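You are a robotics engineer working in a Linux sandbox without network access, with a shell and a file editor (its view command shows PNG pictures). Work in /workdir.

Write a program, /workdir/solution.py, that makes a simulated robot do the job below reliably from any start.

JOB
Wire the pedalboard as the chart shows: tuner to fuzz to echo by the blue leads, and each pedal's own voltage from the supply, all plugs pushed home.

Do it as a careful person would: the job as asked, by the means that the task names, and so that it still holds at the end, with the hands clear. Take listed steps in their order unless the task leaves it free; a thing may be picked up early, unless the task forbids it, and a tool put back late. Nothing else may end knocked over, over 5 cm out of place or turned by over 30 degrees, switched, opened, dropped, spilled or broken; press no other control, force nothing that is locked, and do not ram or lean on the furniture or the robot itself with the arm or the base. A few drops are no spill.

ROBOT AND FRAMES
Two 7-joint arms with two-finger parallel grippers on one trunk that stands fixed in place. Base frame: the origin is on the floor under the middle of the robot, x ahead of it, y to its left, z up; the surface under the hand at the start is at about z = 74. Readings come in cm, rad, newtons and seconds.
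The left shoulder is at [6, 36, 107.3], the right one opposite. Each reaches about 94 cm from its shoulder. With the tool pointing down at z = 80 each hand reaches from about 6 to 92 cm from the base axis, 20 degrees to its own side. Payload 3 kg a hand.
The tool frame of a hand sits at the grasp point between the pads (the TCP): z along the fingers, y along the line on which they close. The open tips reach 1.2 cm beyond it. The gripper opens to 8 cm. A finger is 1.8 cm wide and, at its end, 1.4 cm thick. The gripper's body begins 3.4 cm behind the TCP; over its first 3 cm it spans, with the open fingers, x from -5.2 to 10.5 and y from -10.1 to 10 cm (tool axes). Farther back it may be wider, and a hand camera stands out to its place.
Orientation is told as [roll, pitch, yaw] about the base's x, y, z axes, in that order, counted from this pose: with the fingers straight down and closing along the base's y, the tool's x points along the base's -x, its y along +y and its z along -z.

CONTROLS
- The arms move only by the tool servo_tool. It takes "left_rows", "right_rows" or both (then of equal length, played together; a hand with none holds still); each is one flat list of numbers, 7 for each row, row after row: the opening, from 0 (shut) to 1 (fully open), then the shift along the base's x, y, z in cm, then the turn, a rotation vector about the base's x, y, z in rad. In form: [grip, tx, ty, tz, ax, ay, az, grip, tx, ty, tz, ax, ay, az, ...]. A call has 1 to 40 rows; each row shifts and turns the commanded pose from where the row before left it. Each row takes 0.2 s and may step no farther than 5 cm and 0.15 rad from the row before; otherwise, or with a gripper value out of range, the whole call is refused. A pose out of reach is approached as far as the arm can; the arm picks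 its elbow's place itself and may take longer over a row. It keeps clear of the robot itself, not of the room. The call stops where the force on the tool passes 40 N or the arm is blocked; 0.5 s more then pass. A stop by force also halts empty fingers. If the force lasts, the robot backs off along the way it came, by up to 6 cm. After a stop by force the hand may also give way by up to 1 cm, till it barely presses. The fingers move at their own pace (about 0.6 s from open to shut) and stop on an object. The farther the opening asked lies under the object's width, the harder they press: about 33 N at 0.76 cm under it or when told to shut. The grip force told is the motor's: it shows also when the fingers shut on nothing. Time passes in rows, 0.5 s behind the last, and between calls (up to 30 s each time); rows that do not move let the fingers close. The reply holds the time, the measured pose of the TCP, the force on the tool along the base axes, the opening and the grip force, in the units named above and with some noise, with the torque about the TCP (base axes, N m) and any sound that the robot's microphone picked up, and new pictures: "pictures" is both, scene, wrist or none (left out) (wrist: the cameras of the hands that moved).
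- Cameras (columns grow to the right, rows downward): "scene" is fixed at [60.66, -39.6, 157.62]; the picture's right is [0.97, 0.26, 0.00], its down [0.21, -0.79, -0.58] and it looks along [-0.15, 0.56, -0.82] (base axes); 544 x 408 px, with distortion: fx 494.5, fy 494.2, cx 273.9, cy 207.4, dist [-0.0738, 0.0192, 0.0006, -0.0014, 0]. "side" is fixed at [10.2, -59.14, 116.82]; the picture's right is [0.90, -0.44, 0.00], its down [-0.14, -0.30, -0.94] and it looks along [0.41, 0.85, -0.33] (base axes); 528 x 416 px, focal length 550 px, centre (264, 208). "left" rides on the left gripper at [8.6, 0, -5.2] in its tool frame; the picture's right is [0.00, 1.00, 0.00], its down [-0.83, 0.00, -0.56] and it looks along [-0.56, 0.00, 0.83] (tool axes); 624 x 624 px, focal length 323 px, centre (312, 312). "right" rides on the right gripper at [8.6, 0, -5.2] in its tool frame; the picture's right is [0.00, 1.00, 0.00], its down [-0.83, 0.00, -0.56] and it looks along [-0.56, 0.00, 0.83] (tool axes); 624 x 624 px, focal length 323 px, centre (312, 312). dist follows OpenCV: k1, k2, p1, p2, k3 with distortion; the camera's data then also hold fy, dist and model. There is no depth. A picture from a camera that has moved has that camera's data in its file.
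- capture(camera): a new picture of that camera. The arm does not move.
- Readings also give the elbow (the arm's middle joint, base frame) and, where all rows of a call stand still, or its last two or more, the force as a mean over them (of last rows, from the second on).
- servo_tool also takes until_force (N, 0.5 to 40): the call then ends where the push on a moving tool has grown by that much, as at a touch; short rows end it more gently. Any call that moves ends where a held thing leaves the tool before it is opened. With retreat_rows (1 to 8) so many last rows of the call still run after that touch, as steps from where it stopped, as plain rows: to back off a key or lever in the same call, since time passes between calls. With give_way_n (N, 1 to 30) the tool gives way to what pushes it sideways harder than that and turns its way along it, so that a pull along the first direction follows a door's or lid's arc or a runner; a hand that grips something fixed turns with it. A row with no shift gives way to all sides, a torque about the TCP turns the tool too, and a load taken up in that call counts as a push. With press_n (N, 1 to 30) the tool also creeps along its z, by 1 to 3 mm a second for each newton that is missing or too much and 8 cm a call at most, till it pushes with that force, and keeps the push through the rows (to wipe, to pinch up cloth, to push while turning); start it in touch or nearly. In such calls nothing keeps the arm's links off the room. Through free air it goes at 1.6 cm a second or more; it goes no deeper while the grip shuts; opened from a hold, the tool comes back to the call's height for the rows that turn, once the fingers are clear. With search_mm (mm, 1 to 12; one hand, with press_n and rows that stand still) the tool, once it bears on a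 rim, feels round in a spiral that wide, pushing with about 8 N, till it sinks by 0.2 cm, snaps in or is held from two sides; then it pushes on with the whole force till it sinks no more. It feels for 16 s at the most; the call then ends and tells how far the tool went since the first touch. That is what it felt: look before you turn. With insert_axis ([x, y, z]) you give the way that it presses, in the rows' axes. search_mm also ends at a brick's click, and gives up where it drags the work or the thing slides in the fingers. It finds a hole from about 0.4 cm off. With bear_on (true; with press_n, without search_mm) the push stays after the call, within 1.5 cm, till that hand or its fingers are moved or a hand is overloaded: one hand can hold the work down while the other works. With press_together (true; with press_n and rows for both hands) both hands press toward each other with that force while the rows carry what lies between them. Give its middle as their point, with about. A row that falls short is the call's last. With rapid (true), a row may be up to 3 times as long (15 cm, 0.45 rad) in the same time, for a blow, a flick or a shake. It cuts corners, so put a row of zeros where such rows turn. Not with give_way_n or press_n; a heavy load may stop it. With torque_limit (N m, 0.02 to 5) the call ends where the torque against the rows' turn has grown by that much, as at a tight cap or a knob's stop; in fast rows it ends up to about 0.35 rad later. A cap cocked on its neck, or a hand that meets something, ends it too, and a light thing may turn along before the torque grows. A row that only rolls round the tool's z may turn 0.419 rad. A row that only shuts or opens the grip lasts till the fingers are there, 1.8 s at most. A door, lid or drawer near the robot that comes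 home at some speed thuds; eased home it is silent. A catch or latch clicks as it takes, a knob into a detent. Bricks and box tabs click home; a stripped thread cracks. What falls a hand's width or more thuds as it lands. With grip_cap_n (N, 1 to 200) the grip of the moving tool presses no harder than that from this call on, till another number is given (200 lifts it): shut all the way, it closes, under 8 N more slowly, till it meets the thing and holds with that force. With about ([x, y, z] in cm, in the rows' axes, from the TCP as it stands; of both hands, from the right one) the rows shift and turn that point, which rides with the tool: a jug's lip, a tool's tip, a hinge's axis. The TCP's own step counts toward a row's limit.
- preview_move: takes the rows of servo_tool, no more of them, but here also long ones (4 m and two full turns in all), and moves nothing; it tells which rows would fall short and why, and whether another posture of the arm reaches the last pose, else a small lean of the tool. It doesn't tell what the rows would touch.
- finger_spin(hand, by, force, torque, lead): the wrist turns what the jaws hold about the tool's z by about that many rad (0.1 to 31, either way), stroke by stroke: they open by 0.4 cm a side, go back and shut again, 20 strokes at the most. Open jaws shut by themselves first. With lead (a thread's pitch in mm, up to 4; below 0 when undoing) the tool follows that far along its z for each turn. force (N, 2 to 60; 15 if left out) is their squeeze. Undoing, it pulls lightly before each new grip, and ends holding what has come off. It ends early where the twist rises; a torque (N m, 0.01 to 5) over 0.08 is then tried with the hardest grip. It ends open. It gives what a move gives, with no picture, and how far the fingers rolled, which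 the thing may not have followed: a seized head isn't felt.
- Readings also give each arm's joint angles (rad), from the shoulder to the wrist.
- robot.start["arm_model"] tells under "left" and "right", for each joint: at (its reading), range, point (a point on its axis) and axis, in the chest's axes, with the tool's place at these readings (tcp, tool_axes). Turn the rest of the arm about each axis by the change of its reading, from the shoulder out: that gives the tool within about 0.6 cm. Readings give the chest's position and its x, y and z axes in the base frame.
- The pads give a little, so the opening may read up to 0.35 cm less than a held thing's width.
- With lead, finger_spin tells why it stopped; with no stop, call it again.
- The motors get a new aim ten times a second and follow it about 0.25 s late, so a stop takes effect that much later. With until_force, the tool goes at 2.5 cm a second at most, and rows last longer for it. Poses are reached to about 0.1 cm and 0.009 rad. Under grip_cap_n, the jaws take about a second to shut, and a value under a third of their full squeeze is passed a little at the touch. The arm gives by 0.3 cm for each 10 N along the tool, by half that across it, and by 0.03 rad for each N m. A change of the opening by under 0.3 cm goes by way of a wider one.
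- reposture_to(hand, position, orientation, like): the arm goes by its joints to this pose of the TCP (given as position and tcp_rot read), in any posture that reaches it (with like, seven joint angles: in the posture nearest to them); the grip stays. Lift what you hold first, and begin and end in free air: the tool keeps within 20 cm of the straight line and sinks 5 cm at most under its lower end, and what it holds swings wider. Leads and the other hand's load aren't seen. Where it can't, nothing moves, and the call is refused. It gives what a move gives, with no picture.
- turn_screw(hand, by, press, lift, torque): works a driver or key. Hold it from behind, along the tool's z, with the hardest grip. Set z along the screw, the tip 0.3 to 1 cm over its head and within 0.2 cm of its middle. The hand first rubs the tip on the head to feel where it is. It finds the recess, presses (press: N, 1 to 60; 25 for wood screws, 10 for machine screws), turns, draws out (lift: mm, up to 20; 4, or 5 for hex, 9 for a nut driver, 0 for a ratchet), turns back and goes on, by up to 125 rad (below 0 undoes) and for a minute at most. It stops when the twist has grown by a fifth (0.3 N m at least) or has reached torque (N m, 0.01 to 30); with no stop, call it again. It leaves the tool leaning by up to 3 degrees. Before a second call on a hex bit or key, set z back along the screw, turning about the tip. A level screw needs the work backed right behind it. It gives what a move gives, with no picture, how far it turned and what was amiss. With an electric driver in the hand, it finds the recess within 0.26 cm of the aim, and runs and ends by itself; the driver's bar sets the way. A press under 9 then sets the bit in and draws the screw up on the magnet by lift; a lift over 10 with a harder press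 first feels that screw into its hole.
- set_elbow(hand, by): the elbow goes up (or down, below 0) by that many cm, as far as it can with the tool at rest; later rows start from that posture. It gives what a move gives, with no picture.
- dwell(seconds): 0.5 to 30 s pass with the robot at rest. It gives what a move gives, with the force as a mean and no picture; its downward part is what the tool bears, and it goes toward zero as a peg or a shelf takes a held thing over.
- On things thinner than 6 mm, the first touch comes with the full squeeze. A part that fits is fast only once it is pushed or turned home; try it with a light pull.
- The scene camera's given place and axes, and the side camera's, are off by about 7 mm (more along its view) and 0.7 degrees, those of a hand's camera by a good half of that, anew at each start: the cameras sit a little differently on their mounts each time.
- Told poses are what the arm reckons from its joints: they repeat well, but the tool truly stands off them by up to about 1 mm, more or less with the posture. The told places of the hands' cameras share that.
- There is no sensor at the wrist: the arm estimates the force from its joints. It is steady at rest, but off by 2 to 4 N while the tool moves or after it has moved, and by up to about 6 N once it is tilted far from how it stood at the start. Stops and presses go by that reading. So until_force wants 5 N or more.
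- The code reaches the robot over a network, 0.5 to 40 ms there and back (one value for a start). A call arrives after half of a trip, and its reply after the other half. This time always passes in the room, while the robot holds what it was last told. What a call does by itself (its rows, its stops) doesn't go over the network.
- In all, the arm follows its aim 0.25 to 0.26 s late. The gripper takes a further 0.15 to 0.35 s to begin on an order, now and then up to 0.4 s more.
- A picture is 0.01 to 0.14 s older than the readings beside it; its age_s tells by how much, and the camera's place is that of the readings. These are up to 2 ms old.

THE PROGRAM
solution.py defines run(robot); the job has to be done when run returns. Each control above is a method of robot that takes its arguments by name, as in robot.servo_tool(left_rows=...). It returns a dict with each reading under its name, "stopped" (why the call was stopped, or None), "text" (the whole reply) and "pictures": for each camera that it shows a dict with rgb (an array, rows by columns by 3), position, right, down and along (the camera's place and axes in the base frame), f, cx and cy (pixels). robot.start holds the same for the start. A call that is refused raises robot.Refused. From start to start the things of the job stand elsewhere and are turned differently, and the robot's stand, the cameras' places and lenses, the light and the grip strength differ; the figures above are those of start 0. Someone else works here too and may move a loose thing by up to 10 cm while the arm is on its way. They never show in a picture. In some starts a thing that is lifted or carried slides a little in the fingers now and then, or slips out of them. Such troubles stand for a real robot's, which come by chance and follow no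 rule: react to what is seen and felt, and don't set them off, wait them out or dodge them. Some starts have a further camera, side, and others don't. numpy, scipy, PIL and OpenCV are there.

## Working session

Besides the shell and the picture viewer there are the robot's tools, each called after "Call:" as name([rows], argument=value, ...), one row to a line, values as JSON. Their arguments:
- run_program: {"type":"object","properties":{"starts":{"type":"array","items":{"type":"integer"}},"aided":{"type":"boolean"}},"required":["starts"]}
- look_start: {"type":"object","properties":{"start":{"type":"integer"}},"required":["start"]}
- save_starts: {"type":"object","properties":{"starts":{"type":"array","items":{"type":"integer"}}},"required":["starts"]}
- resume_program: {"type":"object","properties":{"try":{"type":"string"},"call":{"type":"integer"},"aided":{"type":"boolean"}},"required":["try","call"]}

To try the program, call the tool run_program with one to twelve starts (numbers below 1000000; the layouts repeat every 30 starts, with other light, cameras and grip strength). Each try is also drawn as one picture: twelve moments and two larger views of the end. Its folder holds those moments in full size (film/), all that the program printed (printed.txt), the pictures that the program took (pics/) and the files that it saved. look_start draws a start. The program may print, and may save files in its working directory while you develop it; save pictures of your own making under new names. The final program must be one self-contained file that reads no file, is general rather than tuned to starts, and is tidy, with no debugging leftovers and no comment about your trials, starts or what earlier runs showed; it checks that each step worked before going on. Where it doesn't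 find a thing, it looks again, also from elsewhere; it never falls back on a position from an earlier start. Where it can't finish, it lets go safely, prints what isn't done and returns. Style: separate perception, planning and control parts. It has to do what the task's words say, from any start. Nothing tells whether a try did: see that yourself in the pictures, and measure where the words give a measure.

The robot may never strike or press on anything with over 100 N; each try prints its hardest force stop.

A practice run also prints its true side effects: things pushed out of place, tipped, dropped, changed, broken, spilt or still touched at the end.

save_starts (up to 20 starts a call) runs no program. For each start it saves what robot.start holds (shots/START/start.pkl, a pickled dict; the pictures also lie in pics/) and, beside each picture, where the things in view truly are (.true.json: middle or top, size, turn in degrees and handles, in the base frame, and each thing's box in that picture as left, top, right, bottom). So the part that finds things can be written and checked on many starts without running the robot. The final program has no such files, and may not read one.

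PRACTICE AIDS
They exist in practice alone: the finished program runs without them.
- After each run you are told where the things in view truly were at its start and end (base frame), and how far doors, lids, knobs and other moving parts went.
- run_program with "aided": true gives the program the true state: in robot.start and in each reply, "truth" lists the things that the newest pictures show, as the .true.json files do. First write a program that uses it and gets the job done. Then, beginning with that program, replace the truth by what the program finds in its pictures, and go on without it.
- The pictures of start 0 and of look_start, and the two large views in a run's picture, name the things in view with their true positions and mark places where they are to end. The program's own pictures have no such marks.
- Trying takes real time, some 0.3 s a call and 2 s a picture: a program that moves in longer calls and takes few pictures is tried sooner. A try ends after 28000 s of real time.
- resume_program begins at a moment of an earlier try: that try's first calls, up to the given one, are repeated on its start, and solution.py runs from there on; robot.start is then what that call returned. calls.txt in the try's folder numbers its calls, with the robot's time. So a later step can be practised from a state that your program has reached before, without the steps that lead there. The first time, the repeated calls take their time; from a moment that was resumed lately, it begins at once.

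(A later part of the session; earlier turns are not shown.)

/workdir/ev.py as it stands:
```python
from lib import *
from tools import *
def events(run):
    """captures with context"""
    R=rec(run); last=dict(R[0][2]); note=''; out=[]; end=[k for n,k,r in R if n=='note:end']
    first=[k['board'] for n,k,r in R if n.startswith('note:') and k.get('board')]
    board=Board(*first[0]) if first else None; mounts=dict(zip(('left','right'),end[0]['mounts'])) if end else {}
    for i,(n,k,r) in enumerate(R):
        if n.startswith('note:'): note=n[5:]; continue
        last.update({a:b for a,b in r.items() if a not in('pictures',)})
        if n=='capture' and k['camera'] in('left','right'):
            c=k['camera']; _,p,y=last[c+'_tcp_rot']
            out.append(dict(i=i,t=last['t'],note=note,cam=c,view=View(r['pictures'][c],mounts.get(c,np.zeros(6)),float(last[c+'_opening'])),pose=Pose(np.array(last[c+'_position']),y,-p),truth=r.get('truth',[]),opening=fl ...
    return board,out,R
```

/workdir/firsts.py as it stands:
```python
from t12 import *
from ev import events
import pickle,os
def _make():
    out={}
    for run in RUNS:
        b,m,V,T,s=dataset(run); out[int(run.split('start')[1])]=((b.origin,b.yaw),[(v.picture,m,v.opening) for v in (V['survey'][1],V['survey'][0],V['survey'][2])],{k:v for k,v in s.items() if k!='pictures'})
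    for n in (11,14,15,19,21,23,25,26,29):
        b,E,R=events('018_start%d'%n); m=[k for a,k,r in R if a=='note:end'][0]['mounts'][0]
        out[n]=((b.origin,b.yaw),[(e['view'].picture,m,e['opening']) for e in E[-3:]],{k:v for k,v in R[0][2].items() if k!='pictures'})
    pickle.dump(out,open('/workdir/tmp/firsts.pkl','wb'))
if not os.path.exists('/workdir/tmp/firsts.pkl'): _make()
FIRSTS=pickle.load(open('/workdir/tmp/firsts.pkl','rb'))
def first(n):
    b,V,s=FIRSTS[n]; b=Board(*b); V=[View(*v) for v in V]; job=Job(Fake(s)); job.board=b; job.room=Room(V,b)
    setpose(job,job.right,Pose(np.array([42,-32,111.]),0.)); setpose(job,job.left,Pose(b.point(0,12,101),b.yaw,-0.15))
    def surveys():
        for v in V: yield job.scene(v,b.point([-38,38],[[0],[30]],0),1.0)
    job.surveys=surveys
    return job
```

```bash
cd /workdir && cat t13.py dev.py tmp/sub.py tr.py && ls
```

```text
from firsts import *
from rp import say,sayg,state,survey_scene
import time
from multiprocessing import Pool
def tell(b,g,p):
    at='%.0f,%.0f '%b.local(g.pose.position)+'c%.1f'%g.cost
    return '%s %s>%s land %.0f%s'%(p.plug.kind.name if p.plug else 'CORD%.1f'%g.width,at,p.socket.name if p.socket else 'LAY',p.landing.side,' lean' if p.landing.lean else '')
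def seq(o,b,wired,leads,lays,shown=None):
    txt=[]
    while leads:
        opts=[]
        for lead in leads:
            others=leads-{lead}; wires=[w for w in CHART if w not in wired and w[0].kind is lead.kind]; lift=o.lift_cost(lead,wired,others)
            takes={p:o.take_cost(lead,p,wired,others) for p in lead.plugs+((None,) if lead in o.leads else ())}
            for plug,spot in takes.items():
                at='(%.0f,%.0f)'%b.local(plug.middle) if plug else '(U%.0f,%.0f)'%b.local(lead.apex.position)
                for w in wires:
                    rest=o.remainder(wired|{w},others,lays)
                    if plug and lead.bend(plug):
                        for la,side in o.landings(w,lead.bend(plug),wired,others)[:1]:
                            opts.append((lift+spot+la+rest,'%s%+d%s[%.1f %.1f %.1f]'%('BCDA'[CHART.index(w)],lead.bend(plug),at,spot,lift,la),wired|{w},others,lays))
                    if lead in o.leads: opts.append((lift+spot+LAY_COST+RETRY_COST+rest,'%s??%s[%.1f %.1f]'%('BCDA'[CHART.index(w)],at,spot,lift),wired|{w},others,lays))
                if wires and lays and lead in o.leads:
                    for laid,side in o.slots.items():
                        if laid.kind is lead.kind and not any(o.touches(laid,x) for x in others) and not any(o.trap_cost(laid,w) for w in wired):
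                            opts.append((lift+spot+LAY_COST+o.remainder(wired,others|{laid},lays-1),'lay%s>%.0f[%.1f %.1f]'%(at,side,spot,lift),wired,others|{laid},lays-1))
        if not opts: break
        _,t,wired,leads,lays=min(opts,key=lambda x:x[0]); txt.append(t)
    return ' '.join(txt)
def plan(job,sc,leads):
    b=job.board; t=time.time()
    try: lead,c=job.decide(sc,leads)
    except Trouble as e: return 'TROUBLE %s'%e
    t2=time.time(); o=Outlook(sc,leads,job.memory); sides=sorted(set(o.slots.values()))
    out='%s L%.0f R%.0f %s %.0fs | '%(''.join(l.kind.name[2]+str(len(l.plugs))+'?'*int(l.turning==0) for l in leads),sides[-1],sides[0],c and '%s %.1f %s'%(c.arm.side[0],c.cost,tell(b,c.grasp,c.move)),t2-t)
    if not c: return out+'UNWIRE '+wire_over(lead,sc,job.filled)[0].name
    others=o.leads-{lead}
    if c.move.socket: return out+seq(o,b,sc.wires|{w for w in CHART if c.move.socket in w},others,2)
    side=c.move.landing.side-c.move.landing.aside
    return out+seq(o,b,sc.wires,others|{min((l for l in o.slots if l.kind is lead.kind),key=lambda l:abs(o.slots[l]-side))},1)
def one(a):
    if ':' in a:
        run,t=a.split(':'); job,e=state(run,float(t)); sc=survey_scene(job,e); return a+' '+plan(job,sc,job.loose_leads(sc))
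    job=first(int(a)); return a+' '+plan(job,*job.best_sight())
if __name__=='__main__':
    with Pool(2) as p:
        for line in p.imap(one,sys.argv[1:] or [str(n) for n in sorted(FIRSTS)]): print(line,flush=True)
MOST_TROUBLES=7
class _Enough(BaseException): pass
def run(robot):
    import builtins
    robot=Recorder(robot); job=Job(robot); t0=_time.time(); n=[0]
    def log(*a):
        text=' '.join(map(str,a)); robot.note(text,filled=[s.name for s in job.filled],board=job.board and (job.board.origin,job.board.yaw))
        if text.startswith('  push True'): return
        for x,y in (('Taking a ',''),(' plug to ','>'),(' with the ',' '),(' hand.',''),('a better place','LAY'),('the force on the tool changed by as much as was asked','touch')): text=text.replace(x,y)
        builtins.print('%.0f'%job.readings['t'],text[:110],flush=True)
        n[0]+=text.startswith(('Trouble','Laying','Unplug'))+0.5*('LAY' in text)
        if n[0]>MOST_TROUBLES: raise _Enough()
    globals()['print']=log
    try: job.run()
    except _Enough: pass
    finally:
        job.robot.note('end',board=(job.board.origin,job.board.yaw),mounts=(job.left.mount,job.right.mount))
        builtins.print('real %.0f cpu %.0f'%(_time.time()-t0,_time.process_time()),{k:int(v) for k,v in robot.real.items()},len(job.filled))
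def sub(path,old,new,count=1):
    path='/workdir/src/'+path
    s=open(path).read(); assert old in s,(path,old); open(path,'w').write(s.replace(old,new,count))
def between(path,start,end,new):
    path='/workdir/src/'+path
    s=open(path).read(); i=s.index(start); j=s.index(end,i) if end else len(s); open(path,'w').write(s[:i]+new+s[j:])
import sys
from ev import *
# tr.py run lo hi : trace of calls in board coordinates
np.set_printoptions(legacy='1.25',precision=2,suppress=True,linewidth=200)
b,E,R=events(sys.argv[1]); lo,hi=map(float,sys.argv[2:4]); t=0; c='left'
for n,k,r in R[1:]:
    if n.startswith('note:'):
        if lo<=t<=hi: print('   #',n[5:100])
        continue
    t=r.get('t',t)
    if not lo<=t<=hi: continue
    if n=='capture': print('%.1f look'%t); continue
    if 'refused' in r: print('refused',r); continue
    c='right' if 'right_rows' in k or k.get('hand')=='right' else 'left'
    p=np.array(r[c+'_position']); rot=r[c+'_tcp_rot']; F=np.array(r[c+'_force']); 
    print('%.1f'%t,n[:5],c[0],'s%.1f d%.2f z%.2f yaw%.2f tilt%.2f'%(*b.local(p),p[2],rot[2]-b.yaw,-rot[1]),'op%.2f g%.0f'%(r[c+'_opening'],r[c+'_finger_force']),'F',np.round([F@heading(b.yaw),F@heading(b.yaw+1.5708),F[2]]).astype(int),
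      {a[:6]:v for a,v in k.items() if a in('until_force','search_mm')} or '',(r['stopped'] or '')[:70],'SNAP' if 'snap' in r['text'] else '',[l for l in r['text'].split('\n') if 'heard' in l and 'snap' not in l] or '')
ba.py
ba2.py
build.py
coarse.py
data.py
dev.py
dev_survey.py
devkit.py
ev.py
explore_lib.py
firsts.py
kin_test.py
lib.py
pics
plot_layouts.py
rect.py
rect2.py
rp.py
runs
shots
show.py
solution.py
src
start0
t1.py
t10.py
t11.py
t12.py
t13.py
t2.py
t3.py
t4.py
t5.py
t6.py
t7.py
t8.py
t9.py
tmp
tools.py
tr.py
v.py
x_common.py
x_data.py
x_land.py
x_land16.py
x_landb.py
x_pow.py
x_same.py
x_swing.py
```

```bash
cd /workdir && cat x_same.py; cat firsts.py; cat rp.py; cat tmp/land2.py; ls runs
```

```text
# experiment: landings of a held black plug (resume 020_start5 call 199)
TRIALS=[(-13,15,20,5),(-13,15,20,5),(-13,15,20,5),(-13,15,20,0),(-13,15,20,0),(-11,15,20,5),(-16,15,20,5),(-13,13,10,0),(-13,17,22,5),(-16,15,20,3,'L'),(-16,15,20,5,'L'),(-16,15,20,0,'L'),(-16,15,20,-4,'L')]
def run(robot):
    robot=Recorder(robot); R=dict(robot.start)
    R.setdefault('arm_model',None)
    class K:
        def __init__(s,*a): pass
    globals()['Kinematics']=K
    R['arm_model']={'left':None}; R.setdefault('chest position',[0,0,0]); R.setdefault('chest axes',None)
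    arm=Arm(robot,'left',R,set()); arm.asked_opening=0.0
    b=Board(np.array([77.717, 8.799, 77.941]),-0.0579); sock=-2.4
    def P(s,d,z,t=0.0): return Pose(b.point(s,d,TABLE+z),b.yaw,t)
    def where():
        r=robot.capture(camera='scene'); me=arm.pose.position
        ps=[t for t in r.get('truth',[]) if t['name']=='power plug' and np.linalg.norm(np.array(t['centre'])-me)>2.5 and b.local(np.array(t['centre']))[1]>2]
        if not ps:
            r=robot.capture(camera='left')
            ps=[t for t in r.get('truth',[]) if t['name']=='power plug' and np.linalg.norm(np.array(t['centre'])-me)>2.5 and b.local(np.array(t['centre']))[1]>2]
        return ' '.join('(%.1f %.1f z%.1f y%.0f)'%(*b.local(np.array(t['centre'])),t['centre'][2]-TABLE,(t.get('turn',t.get('yaw',0))+90-np.degrees(b.yaw)+90)%180-90) for t in ps)
    for n,k in [('servo_tool', {'left_rows': [0.0, 0.039975403170359414, -0.2511262183231011, 8.916323730545628e-05, -0.0003079403737780899, -0.0017321856727780768, -0.013781174240373171, 0.0, 0.11377614748485598, -0.714743852150356, 0.0002537722908186879, 9.904820111356907e-05, -2.2240928107252036e-05, -0.03651422815729313, 0.0, 0.1783517987600476, -1.1204092817492146, 0.00039780521261434387, 0.00015347290778429135, -4.21048512427537e-05, -0.057238519742500875, 0.0, 0.23370235699592, -1.4681225071196558, 0.0005212620027492676, 0.00019703695051980486, -6.834528289684738e-05, -0.075002198169775, 0.0, 0.2798278221924875, -1.7578835282616971, 0.0006241426611808265, 0.0002284126456562717, -0.00010098623675236973, -0.08980526345685369, 0.0, 0.31672819434973576, -1.9896923451753246, 0.0007064471879232315, 0.00024644751018095153, -0.00013850355311980956, -0.1016477156323188, 0.0, 0.3444034734676791, -2.1635489578605487, 0.0007681755829906933, 0.000250547197883004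, -0.00017814959221833641, -0.11052955472807911, 0.0, 0.3628536595463032, -2.2794533663173624, 0.0008093278463690012, 0.00024102907897657802, -0.00021639165057643763, -0.11645078077334313, 0.0, 0.3720787525856224, -2.337405570545771, 0.0008299039780581552, 0.00021933912939627097, -0.0002494391346237709, -0.1194113937900999, 0.0, 0.3720787525856224, -2.337405570545771, 0.0008299039780439443, 0.00018806206054256295, -0.00027379225144372025, -0.11941139379010021, 0.0, 0.3628536595463032, -2.2794533663173624, 0.0008093278463690012, 0.00015070598408696578, -0.00028671949656750614, -0.11645078077334298, 0.0, 0.3444034734676791, -2.1635489578605487, 0.0007681755829906933, 0.00011129750617382122, -0.0002865729238676528, -0.11052955472807895, 0.0, 0.31672819434973576, -1.9896923451753246, 0.0007064471879232315, 7.38660225128483e-05, -0.0002728798640781143, -0.10164771563231895, 0.0, 0.2798278221924875, -1.7578835282616936, 0.0006241426611808265, 4.191425123914933e-05, -0.0002461986032701038, -0.0898052634568535, 0.0, 0.23370235699592, -1.4681225071196629, 0.0005212620027492676, 1.7960309518657413e-05, -0.00020777888450568383, -0.07500219816977509, 0.0, 0.1783517987600476, -1.1204092817492075, 0.00039780521261434387, 3.199346339617529e-06, -0.00015911164666660113, -0.05723851974250085, 0.0, 0.11377614748485598, -0.7147438521503631, 0.0002537722908186879, -2.7173750788381514e-06, -0.00010147817942589726, -0.03651422815729322, 0.0, 0.039975403170359414, -0.25112621832309756, 8.916323730545628e-05, -1.8339440152165794e-06, -3.561835704289218e-05, -0.012829323416273172]}), ('dwell', {'seconds': 4.0}), ('servo_tool', {'left_rows': [0.0, -0.006651195723492265, -0.011192813751516262, -1.8824999999999932, 0.004416831206822322, 0.0005025552561868208, 0.0019441473036284247, 0.0, -0.006651195723492265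, -0.011192813751515374, -1.8825000000000074, 4.249977505532338e-05, 0.0007487948846201903, -0.00046449118801917963, 0.0, -0.006651195723506476, -0.011192813751516262, -1.8825000000000074, 4.284757909996749e-05, 0.0007487750630722813, -0.0004644911880191514, 0.0, -0.006651195723492265, -0.011192813751516262, -1.8824999999999932, 4.319537390013379e-05, 0.0007487550799740241, -0.0004644911880191687, 0.0, -0.746879578595312, 0.3637975712605517, -1.7333333333333343, 0.0019275229964546155, 0.0332775564939683, 3.34131667194284e-18, 0.0, -0.7468795785952977, 0.3637975712605517, -1.7333333333333343, 0.0019275229964546123, 0.033277556493968276, 6.5674155276117875e-18, 0.0, -0.746879578595312, 0.36379757126055123, -1.7333333333333343, 0.0019275229964546114, 0.03327755649396822, -1.0054448849548079e-17, 0.0, -0.7468795785952977, 0.36379757126055123, -1.7333333333333343, 0.0019275229964546112, 0.03327755649396824, 3.673415083555821e-18, 0.0, -0.746879578595312, 0.3637975712605517, -1.7333333333333343, 0.00192752299645461, 0.03327755649396823, -3.988569698657934e-18, 0.0, -0.7468795785952977, 0.3637975712605517, -1.7333333333333343, 0.0019275229964546186, 0.0332775564939683, 4.608712650955642e-19, 0.0, -0.746879578595312, 0.36379757126055123, -1.73333333333332, 0.0019275229964546123, 0.033277556493968304, -3.97501466144924e-18, 0.0, -0.7468795785953048, 0.3637975712605517, -1.7333333333333485, 0.0019275229964546075, 0.0332775564939682, 3.754745306807979e-18, 0.0, -0.7468795785953048, 0.36379757126055123, -1.73333333333332, 0.0019275229964546144, 0.0332775564939683, -3.592084860303662e-18, 0.0, -0.7468795785953048, 0.3637975712605517, -1.7333333333333343, 0.0019275229964546105, 0.03327755649396825, 6.970677884570407e-18, 0.0, -0.7468795785953048, 0.3637975712605508, -1.7333333333333343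, 0.00192752299645461, 0.033277556493968234, -2.439906697564751e-19, 0.0, -0.746879578595312, 0.36379757126055257, -1.7333333333333343, 0.0019275229964546153, 0.033277556493968324, 0.0, 0.0, -0.7468795785953048, 0.3637975712605517, -1.7333333333333343, 0.0019275229964546118, 0.03327755649396825, -3.4463682103102105e-18, 0.0, -0.7468795785953048, 0.3637975712605508, -1.7333333333333343, 0.0019275229964546116, 0.03327755649396826, 3.700525157973205e-18, 0.0, -0.7468795785953048, 0.3637975712605517, -1.7333333333333343, 0.0019275229964546116, 0.033277556493968255, -3.466700766123251e-18]}), ('servo_tool', {'left_rows': [0.0, 1.2465084666924326, 1.1309220029769969, -0.11499999999999488, -0.0019752392481830854, 0.00045774205787532744, 0.0008533389019059844, 0.0, 1.2465084666924326, 1.1309220029769966, -0.1150000000000091, 2.0558441816089606e-05, 0.00033269876522426745, 0.0008570058522033065, 0.0, 1.2465084666924398, 1.1309220029769973, -0.11499999999999488, 2.0273309509867382e-05, 0.0003327162617504222, 0.0008570058522032936, 0.0, 1.2465084666924326, 1.1309220029769964, -0.11499999999999488, 1.998816231373044e-05, 0.00033273351391012256, 0.0008570058522033055, 0.0, 1.2465084666924326, 1.1309220029769982, -0.1150000000000091, 1.9703000437107884e-05, 0.0003327505216907006, 0.0008570058522033019, 0.0, 1.2465084666924326, 1.1309220029769964, -0.11499999999999488, 1.9417824089439298e-05, 0.00033276728507966276, 0.0008570058522032977]})]:
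        arm.note(getattr(robot,n)(**k)); print(n,R['t'],where(),flush=True)
from t12 import *
from ev import events
import pickle,os
def _make():
    out={}
    for run in RUNS:
        b,m,V,T,s=dataset(run); out[int(run.split('start')[1])]=((b.origin,b.yaw),[(v.picture,m,v.opening) for v in (V['survey'][1],V['survey'][0],V['survey'][2])],{k:v for k,v in s.items() if k!='pictures'})
    for n in (11,14,15,19,21,23,25,26,29):
        b,E,R=events('018_start%d'%n); m=[k for a,k,r in R if a=='note:end'][0]['mounts'][0]
        out[n]=((b.origin,b.yaw),[(e['view'].picture,m,e['opening']) for e in E[-3:]],{k:v for k,v in R[0][2].items() if k!='pictures'})
    pickle.dump(out,open('/workdir/tmp/firsts.pkl','wb'))
if not os.path.exists('/workdir/tmp/firsts.pkl'): _make()
FIRSTS=pickle.load(open('/workdir/tmp/firsts.pkl','rb'))
def first(n):
    b,V,s=FIRSTS[n]; b=Board(*b); V=[View(*v) for v in V]; job=Job(Fake(s)); job.board=b; job.room=Room(V,b)
    setpose(job,job.right,Pose(np.array([42,-32,111.]),0.)); setpose(job,job.left,Pose(b.point(0,12,101),b.yaw,-0.15))
    def surveys():
        for v in V: yield job.scene(v,b.point([-38,38],[[0],[30]],0),1.0)
    job.surveys=surveys
    return job
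from ev import *
np.set_printoptions(legacy='1.25',precision=2,suppress=True,linewidth=200)
class Fake:
    Refused=KeyError
    def __init__(s,st): s.start=st
_cache={}
def state(run,t):
    """a Job as it stood at the capture nearest t, and that capture"""
    if run not in _cache:
        b,E,R=events(run); _cache[run]=(b,E,R,Room([e['view'] for e in E[:3]],b))
    b,E,R,room=_cache[run]; e=min(E,key=lambda e:abs(e['t']-t))
    job=Job(Fake(R[0][2])); job.board=b; job.room=room; target=None
    for n,k,r in R[1:e['i']+1]:
        if n.startswith('note:Taking') and 'better' not in n: target=[s for s in SOCKETS.values() if ' to '+s.name+' with' in n][0]
        if n.startswith('note:Laying'): target=[s for s in SOCKETS.values() if ' in '+s.name+' again' in n][0]; job.filled=[s for s in job.filled if s is not target]
        if n.startswith('note:  push True'): job.filled+=[target]*(target not in job.filled)
        if n.startswith('note:') and 'filled' in k and not n.startswith(('note:  push True','note:Laying')): job.filled=[SOCKETS[x] for x in k["filled"]]
        if r: job.readings.update({a:v for a,v in r.items() if a!='pictures'})
    job.target=target
    return job,e
def survey_scene(job,e): return job.scene(e['view'],job.board.point([-38,38],[[0],[30]],0),1.0)
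def near_scene(job,e): return job.scene(e['view'],e['pose'].position-5*heading(e['pose'].yaw),9.0,least=0.5)
def say(b,p): return '%s s%.1f d%.1f y%.2f q%.2f'%(p.kind.name,*b.local(p.middle),wrap(p.yaw-b.yaw),p.quality)
def sayg(b,g): return 'y%.2f t%.2f o%.1f c%.1f'%(wrap(g.pose.yaw-b.yaw),g.pose.tilt,g.opening,g.cost)
if __name__=='__main__':
    import sys
    for arg in sys.argv[1:]:
        run,ts=arg.split(':')
        for t in ts.split(','):
            job,e=state(run,float(t)); b=job.board
            sc=survey_scene(job,e) if e['pose'].position[2]>95 else near_scene(job,e)
            print(run,t,[s.name for s in job.filled])
            for p in sc.plugs: print('  ',say(b,p),[sayg(b,g) for g in plug_grasps(sc,p)[:3]])
import sys; sys.path.insert(0,'/workdir')
from ev import *
import glob,os
runs=sys.argv[1:] or sorted(os.path.basename(d) for d in glob.glob('runs/01[5679]_start*'))
for run in runs:
    b,E,R=events(run); note=None; hang=None; last=None; filled=[]
    for i,(n,k,r) in enumerate(R):
        if n.startswith('note:'):
            if k.get('board'): b=Board(*k['board'])
            if n.startswith(('note:Taking','note:Laying')): note=n[5:]; hang=None; filled=k.get('filled',[])
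            if n.startswith('note:Trouble'): note=None
            continue
        if not r or 'refused' in r or note is None: continue
        c='right' if 'right_rows' in k else 'left'
        if n=='servo_tool':
            p=np.array(r[c+'_position'])
            if r[c+'_opening']<1.5:
                if p[2]>110: hang=p; tilt=-r[c+'_tcp_rot'][1]
                last=p
        if n=='capture' and hang is not None and r['pictures'].get('left',{}).get('position',[0,0,0])[2]>100:
            kind='patch plug' if ('blue' in note or ' in again' in note or 'out again' in note) else 'power plug'
            P=[t for t in r.get('truth',[]) if t['name']==kind]
            f=lambda t:np.array(t['centre'])
            P.sort(key=lambda t:np.linalg.norm((f(t)-last)[:2]))
            hs=b.local(hang)[0]
            txt=' '.join('(%.1f,%.1f,z%.0f,y%.0f)'%(b.local(f(t))[0]-hs,b.local(f(t))[1],f(t)[2],(t.get('turn',t.get('yaw',0))+90-np.degrees(b.yaw)+90)%180-90) for t in P if abs(b.local(f(t))[0]-hs)<14 and b.local(f(t))[1]>2)
            print(run[:3]+run[9:],'t%.0f'%r.get('t',0),note.replace('Taking a ','').replace(' with the left hand.','').replace(' plug to','')[:26],'n%d hang %.0f tilt%.1f held %+.1f |'%(len(filled),hs,tilt,b.local(last)[0]-hs),txt); note=None
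003_start0
004_start0
005_start0
006_start0
007_start0
008_start0
009_start0
009_start16
009_start20
010_start1
010_start2
010_start3
010_start4
010_start5
010_start6
010_start7
010_start8
010_start9
011_start6
012_start1
012_start2
012_start7
013_start1
013_start7
014_start0
014_start2
014_start7
015_start0
015_start2
015_start9
016_start0
016_start1
016_start3
016_start4
016_start5
016_start6
017_start1
017_start3
017_start5
018_start11
018_start14
018_start15
018_start19
018_start21
018_start23
018_start25
018_start26
018_start29
019_start1
019_start3
019_start5
020_start1
020_start3
020_start5
021_start5
022_start5
023_start5
024_start5
025_start5
026_start5
027_start11
027_start14
027_start16
027_start21
027_start6
027_start8
028_start16
029_start16
```

```bash
cd /workdir && cp -r src tmp/src_027 && cat tmp/lay2.py && python tmp/lay2.py 027_start14 2>&1 | tail -3; cat runs/027_start14/printed.txt | head -40
```

```text
import sys; sys.path.insert(0,'/workdir')
from ev import *
ims=[]
for run in sys.argv[1:]:
    b,E,R=events(run); last=-9
    for e in E:
        if e['pose'].position[2]>100 and abs(b.local(e['pose'].position)[0])<4 and e['t']-last>9:
            last=e['t']
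            S,O=np.meshgrid(np.arange(36,-38,-0.125),np.arange(-4,28,0.125))
            im=e['view'].sample(e['view'].rgb,b.point(S,O,74.6))
            im=np.uint8(255*(im/255)**0.8)
            for s in range(-30,31,10):
                for d in (0,10,20): cv2.circle(im,(int((36-s)*8),int((d+4)*8)),2,(255,255,255),-1)
            cv2.putText(im,run[4:]+' t%.0f'%e['t'],(5,20),0,0.7,(255,255,0),2); ims.append(im)
sheet(ims,4,'tmp/a.png',0.85)
25 black>LAY left
65 black cord to LAY left
105 black cord to LAY left
143 black cord to LAY left
179 black>fuzz 9 V left
222 black>supply 9 V left
247 blue cord to LAY left
299 blue>LAY left
349 blue cord to LAY left
399 blue>LAY left
452 blue>fuzz in left
508 blue>tuner out left
547 black>LAY left
606 black cord to LAY left
662 black>LAY left
723 black cord to LAY left
781 black cord to LAY left
835 Unplugging supply 9 V to make way for another lead.
real 2027 cpu 63 {'reposture_to': 19, 'servo_tool': 1697, 'capture': 76, 'dwell': 171} 4
```

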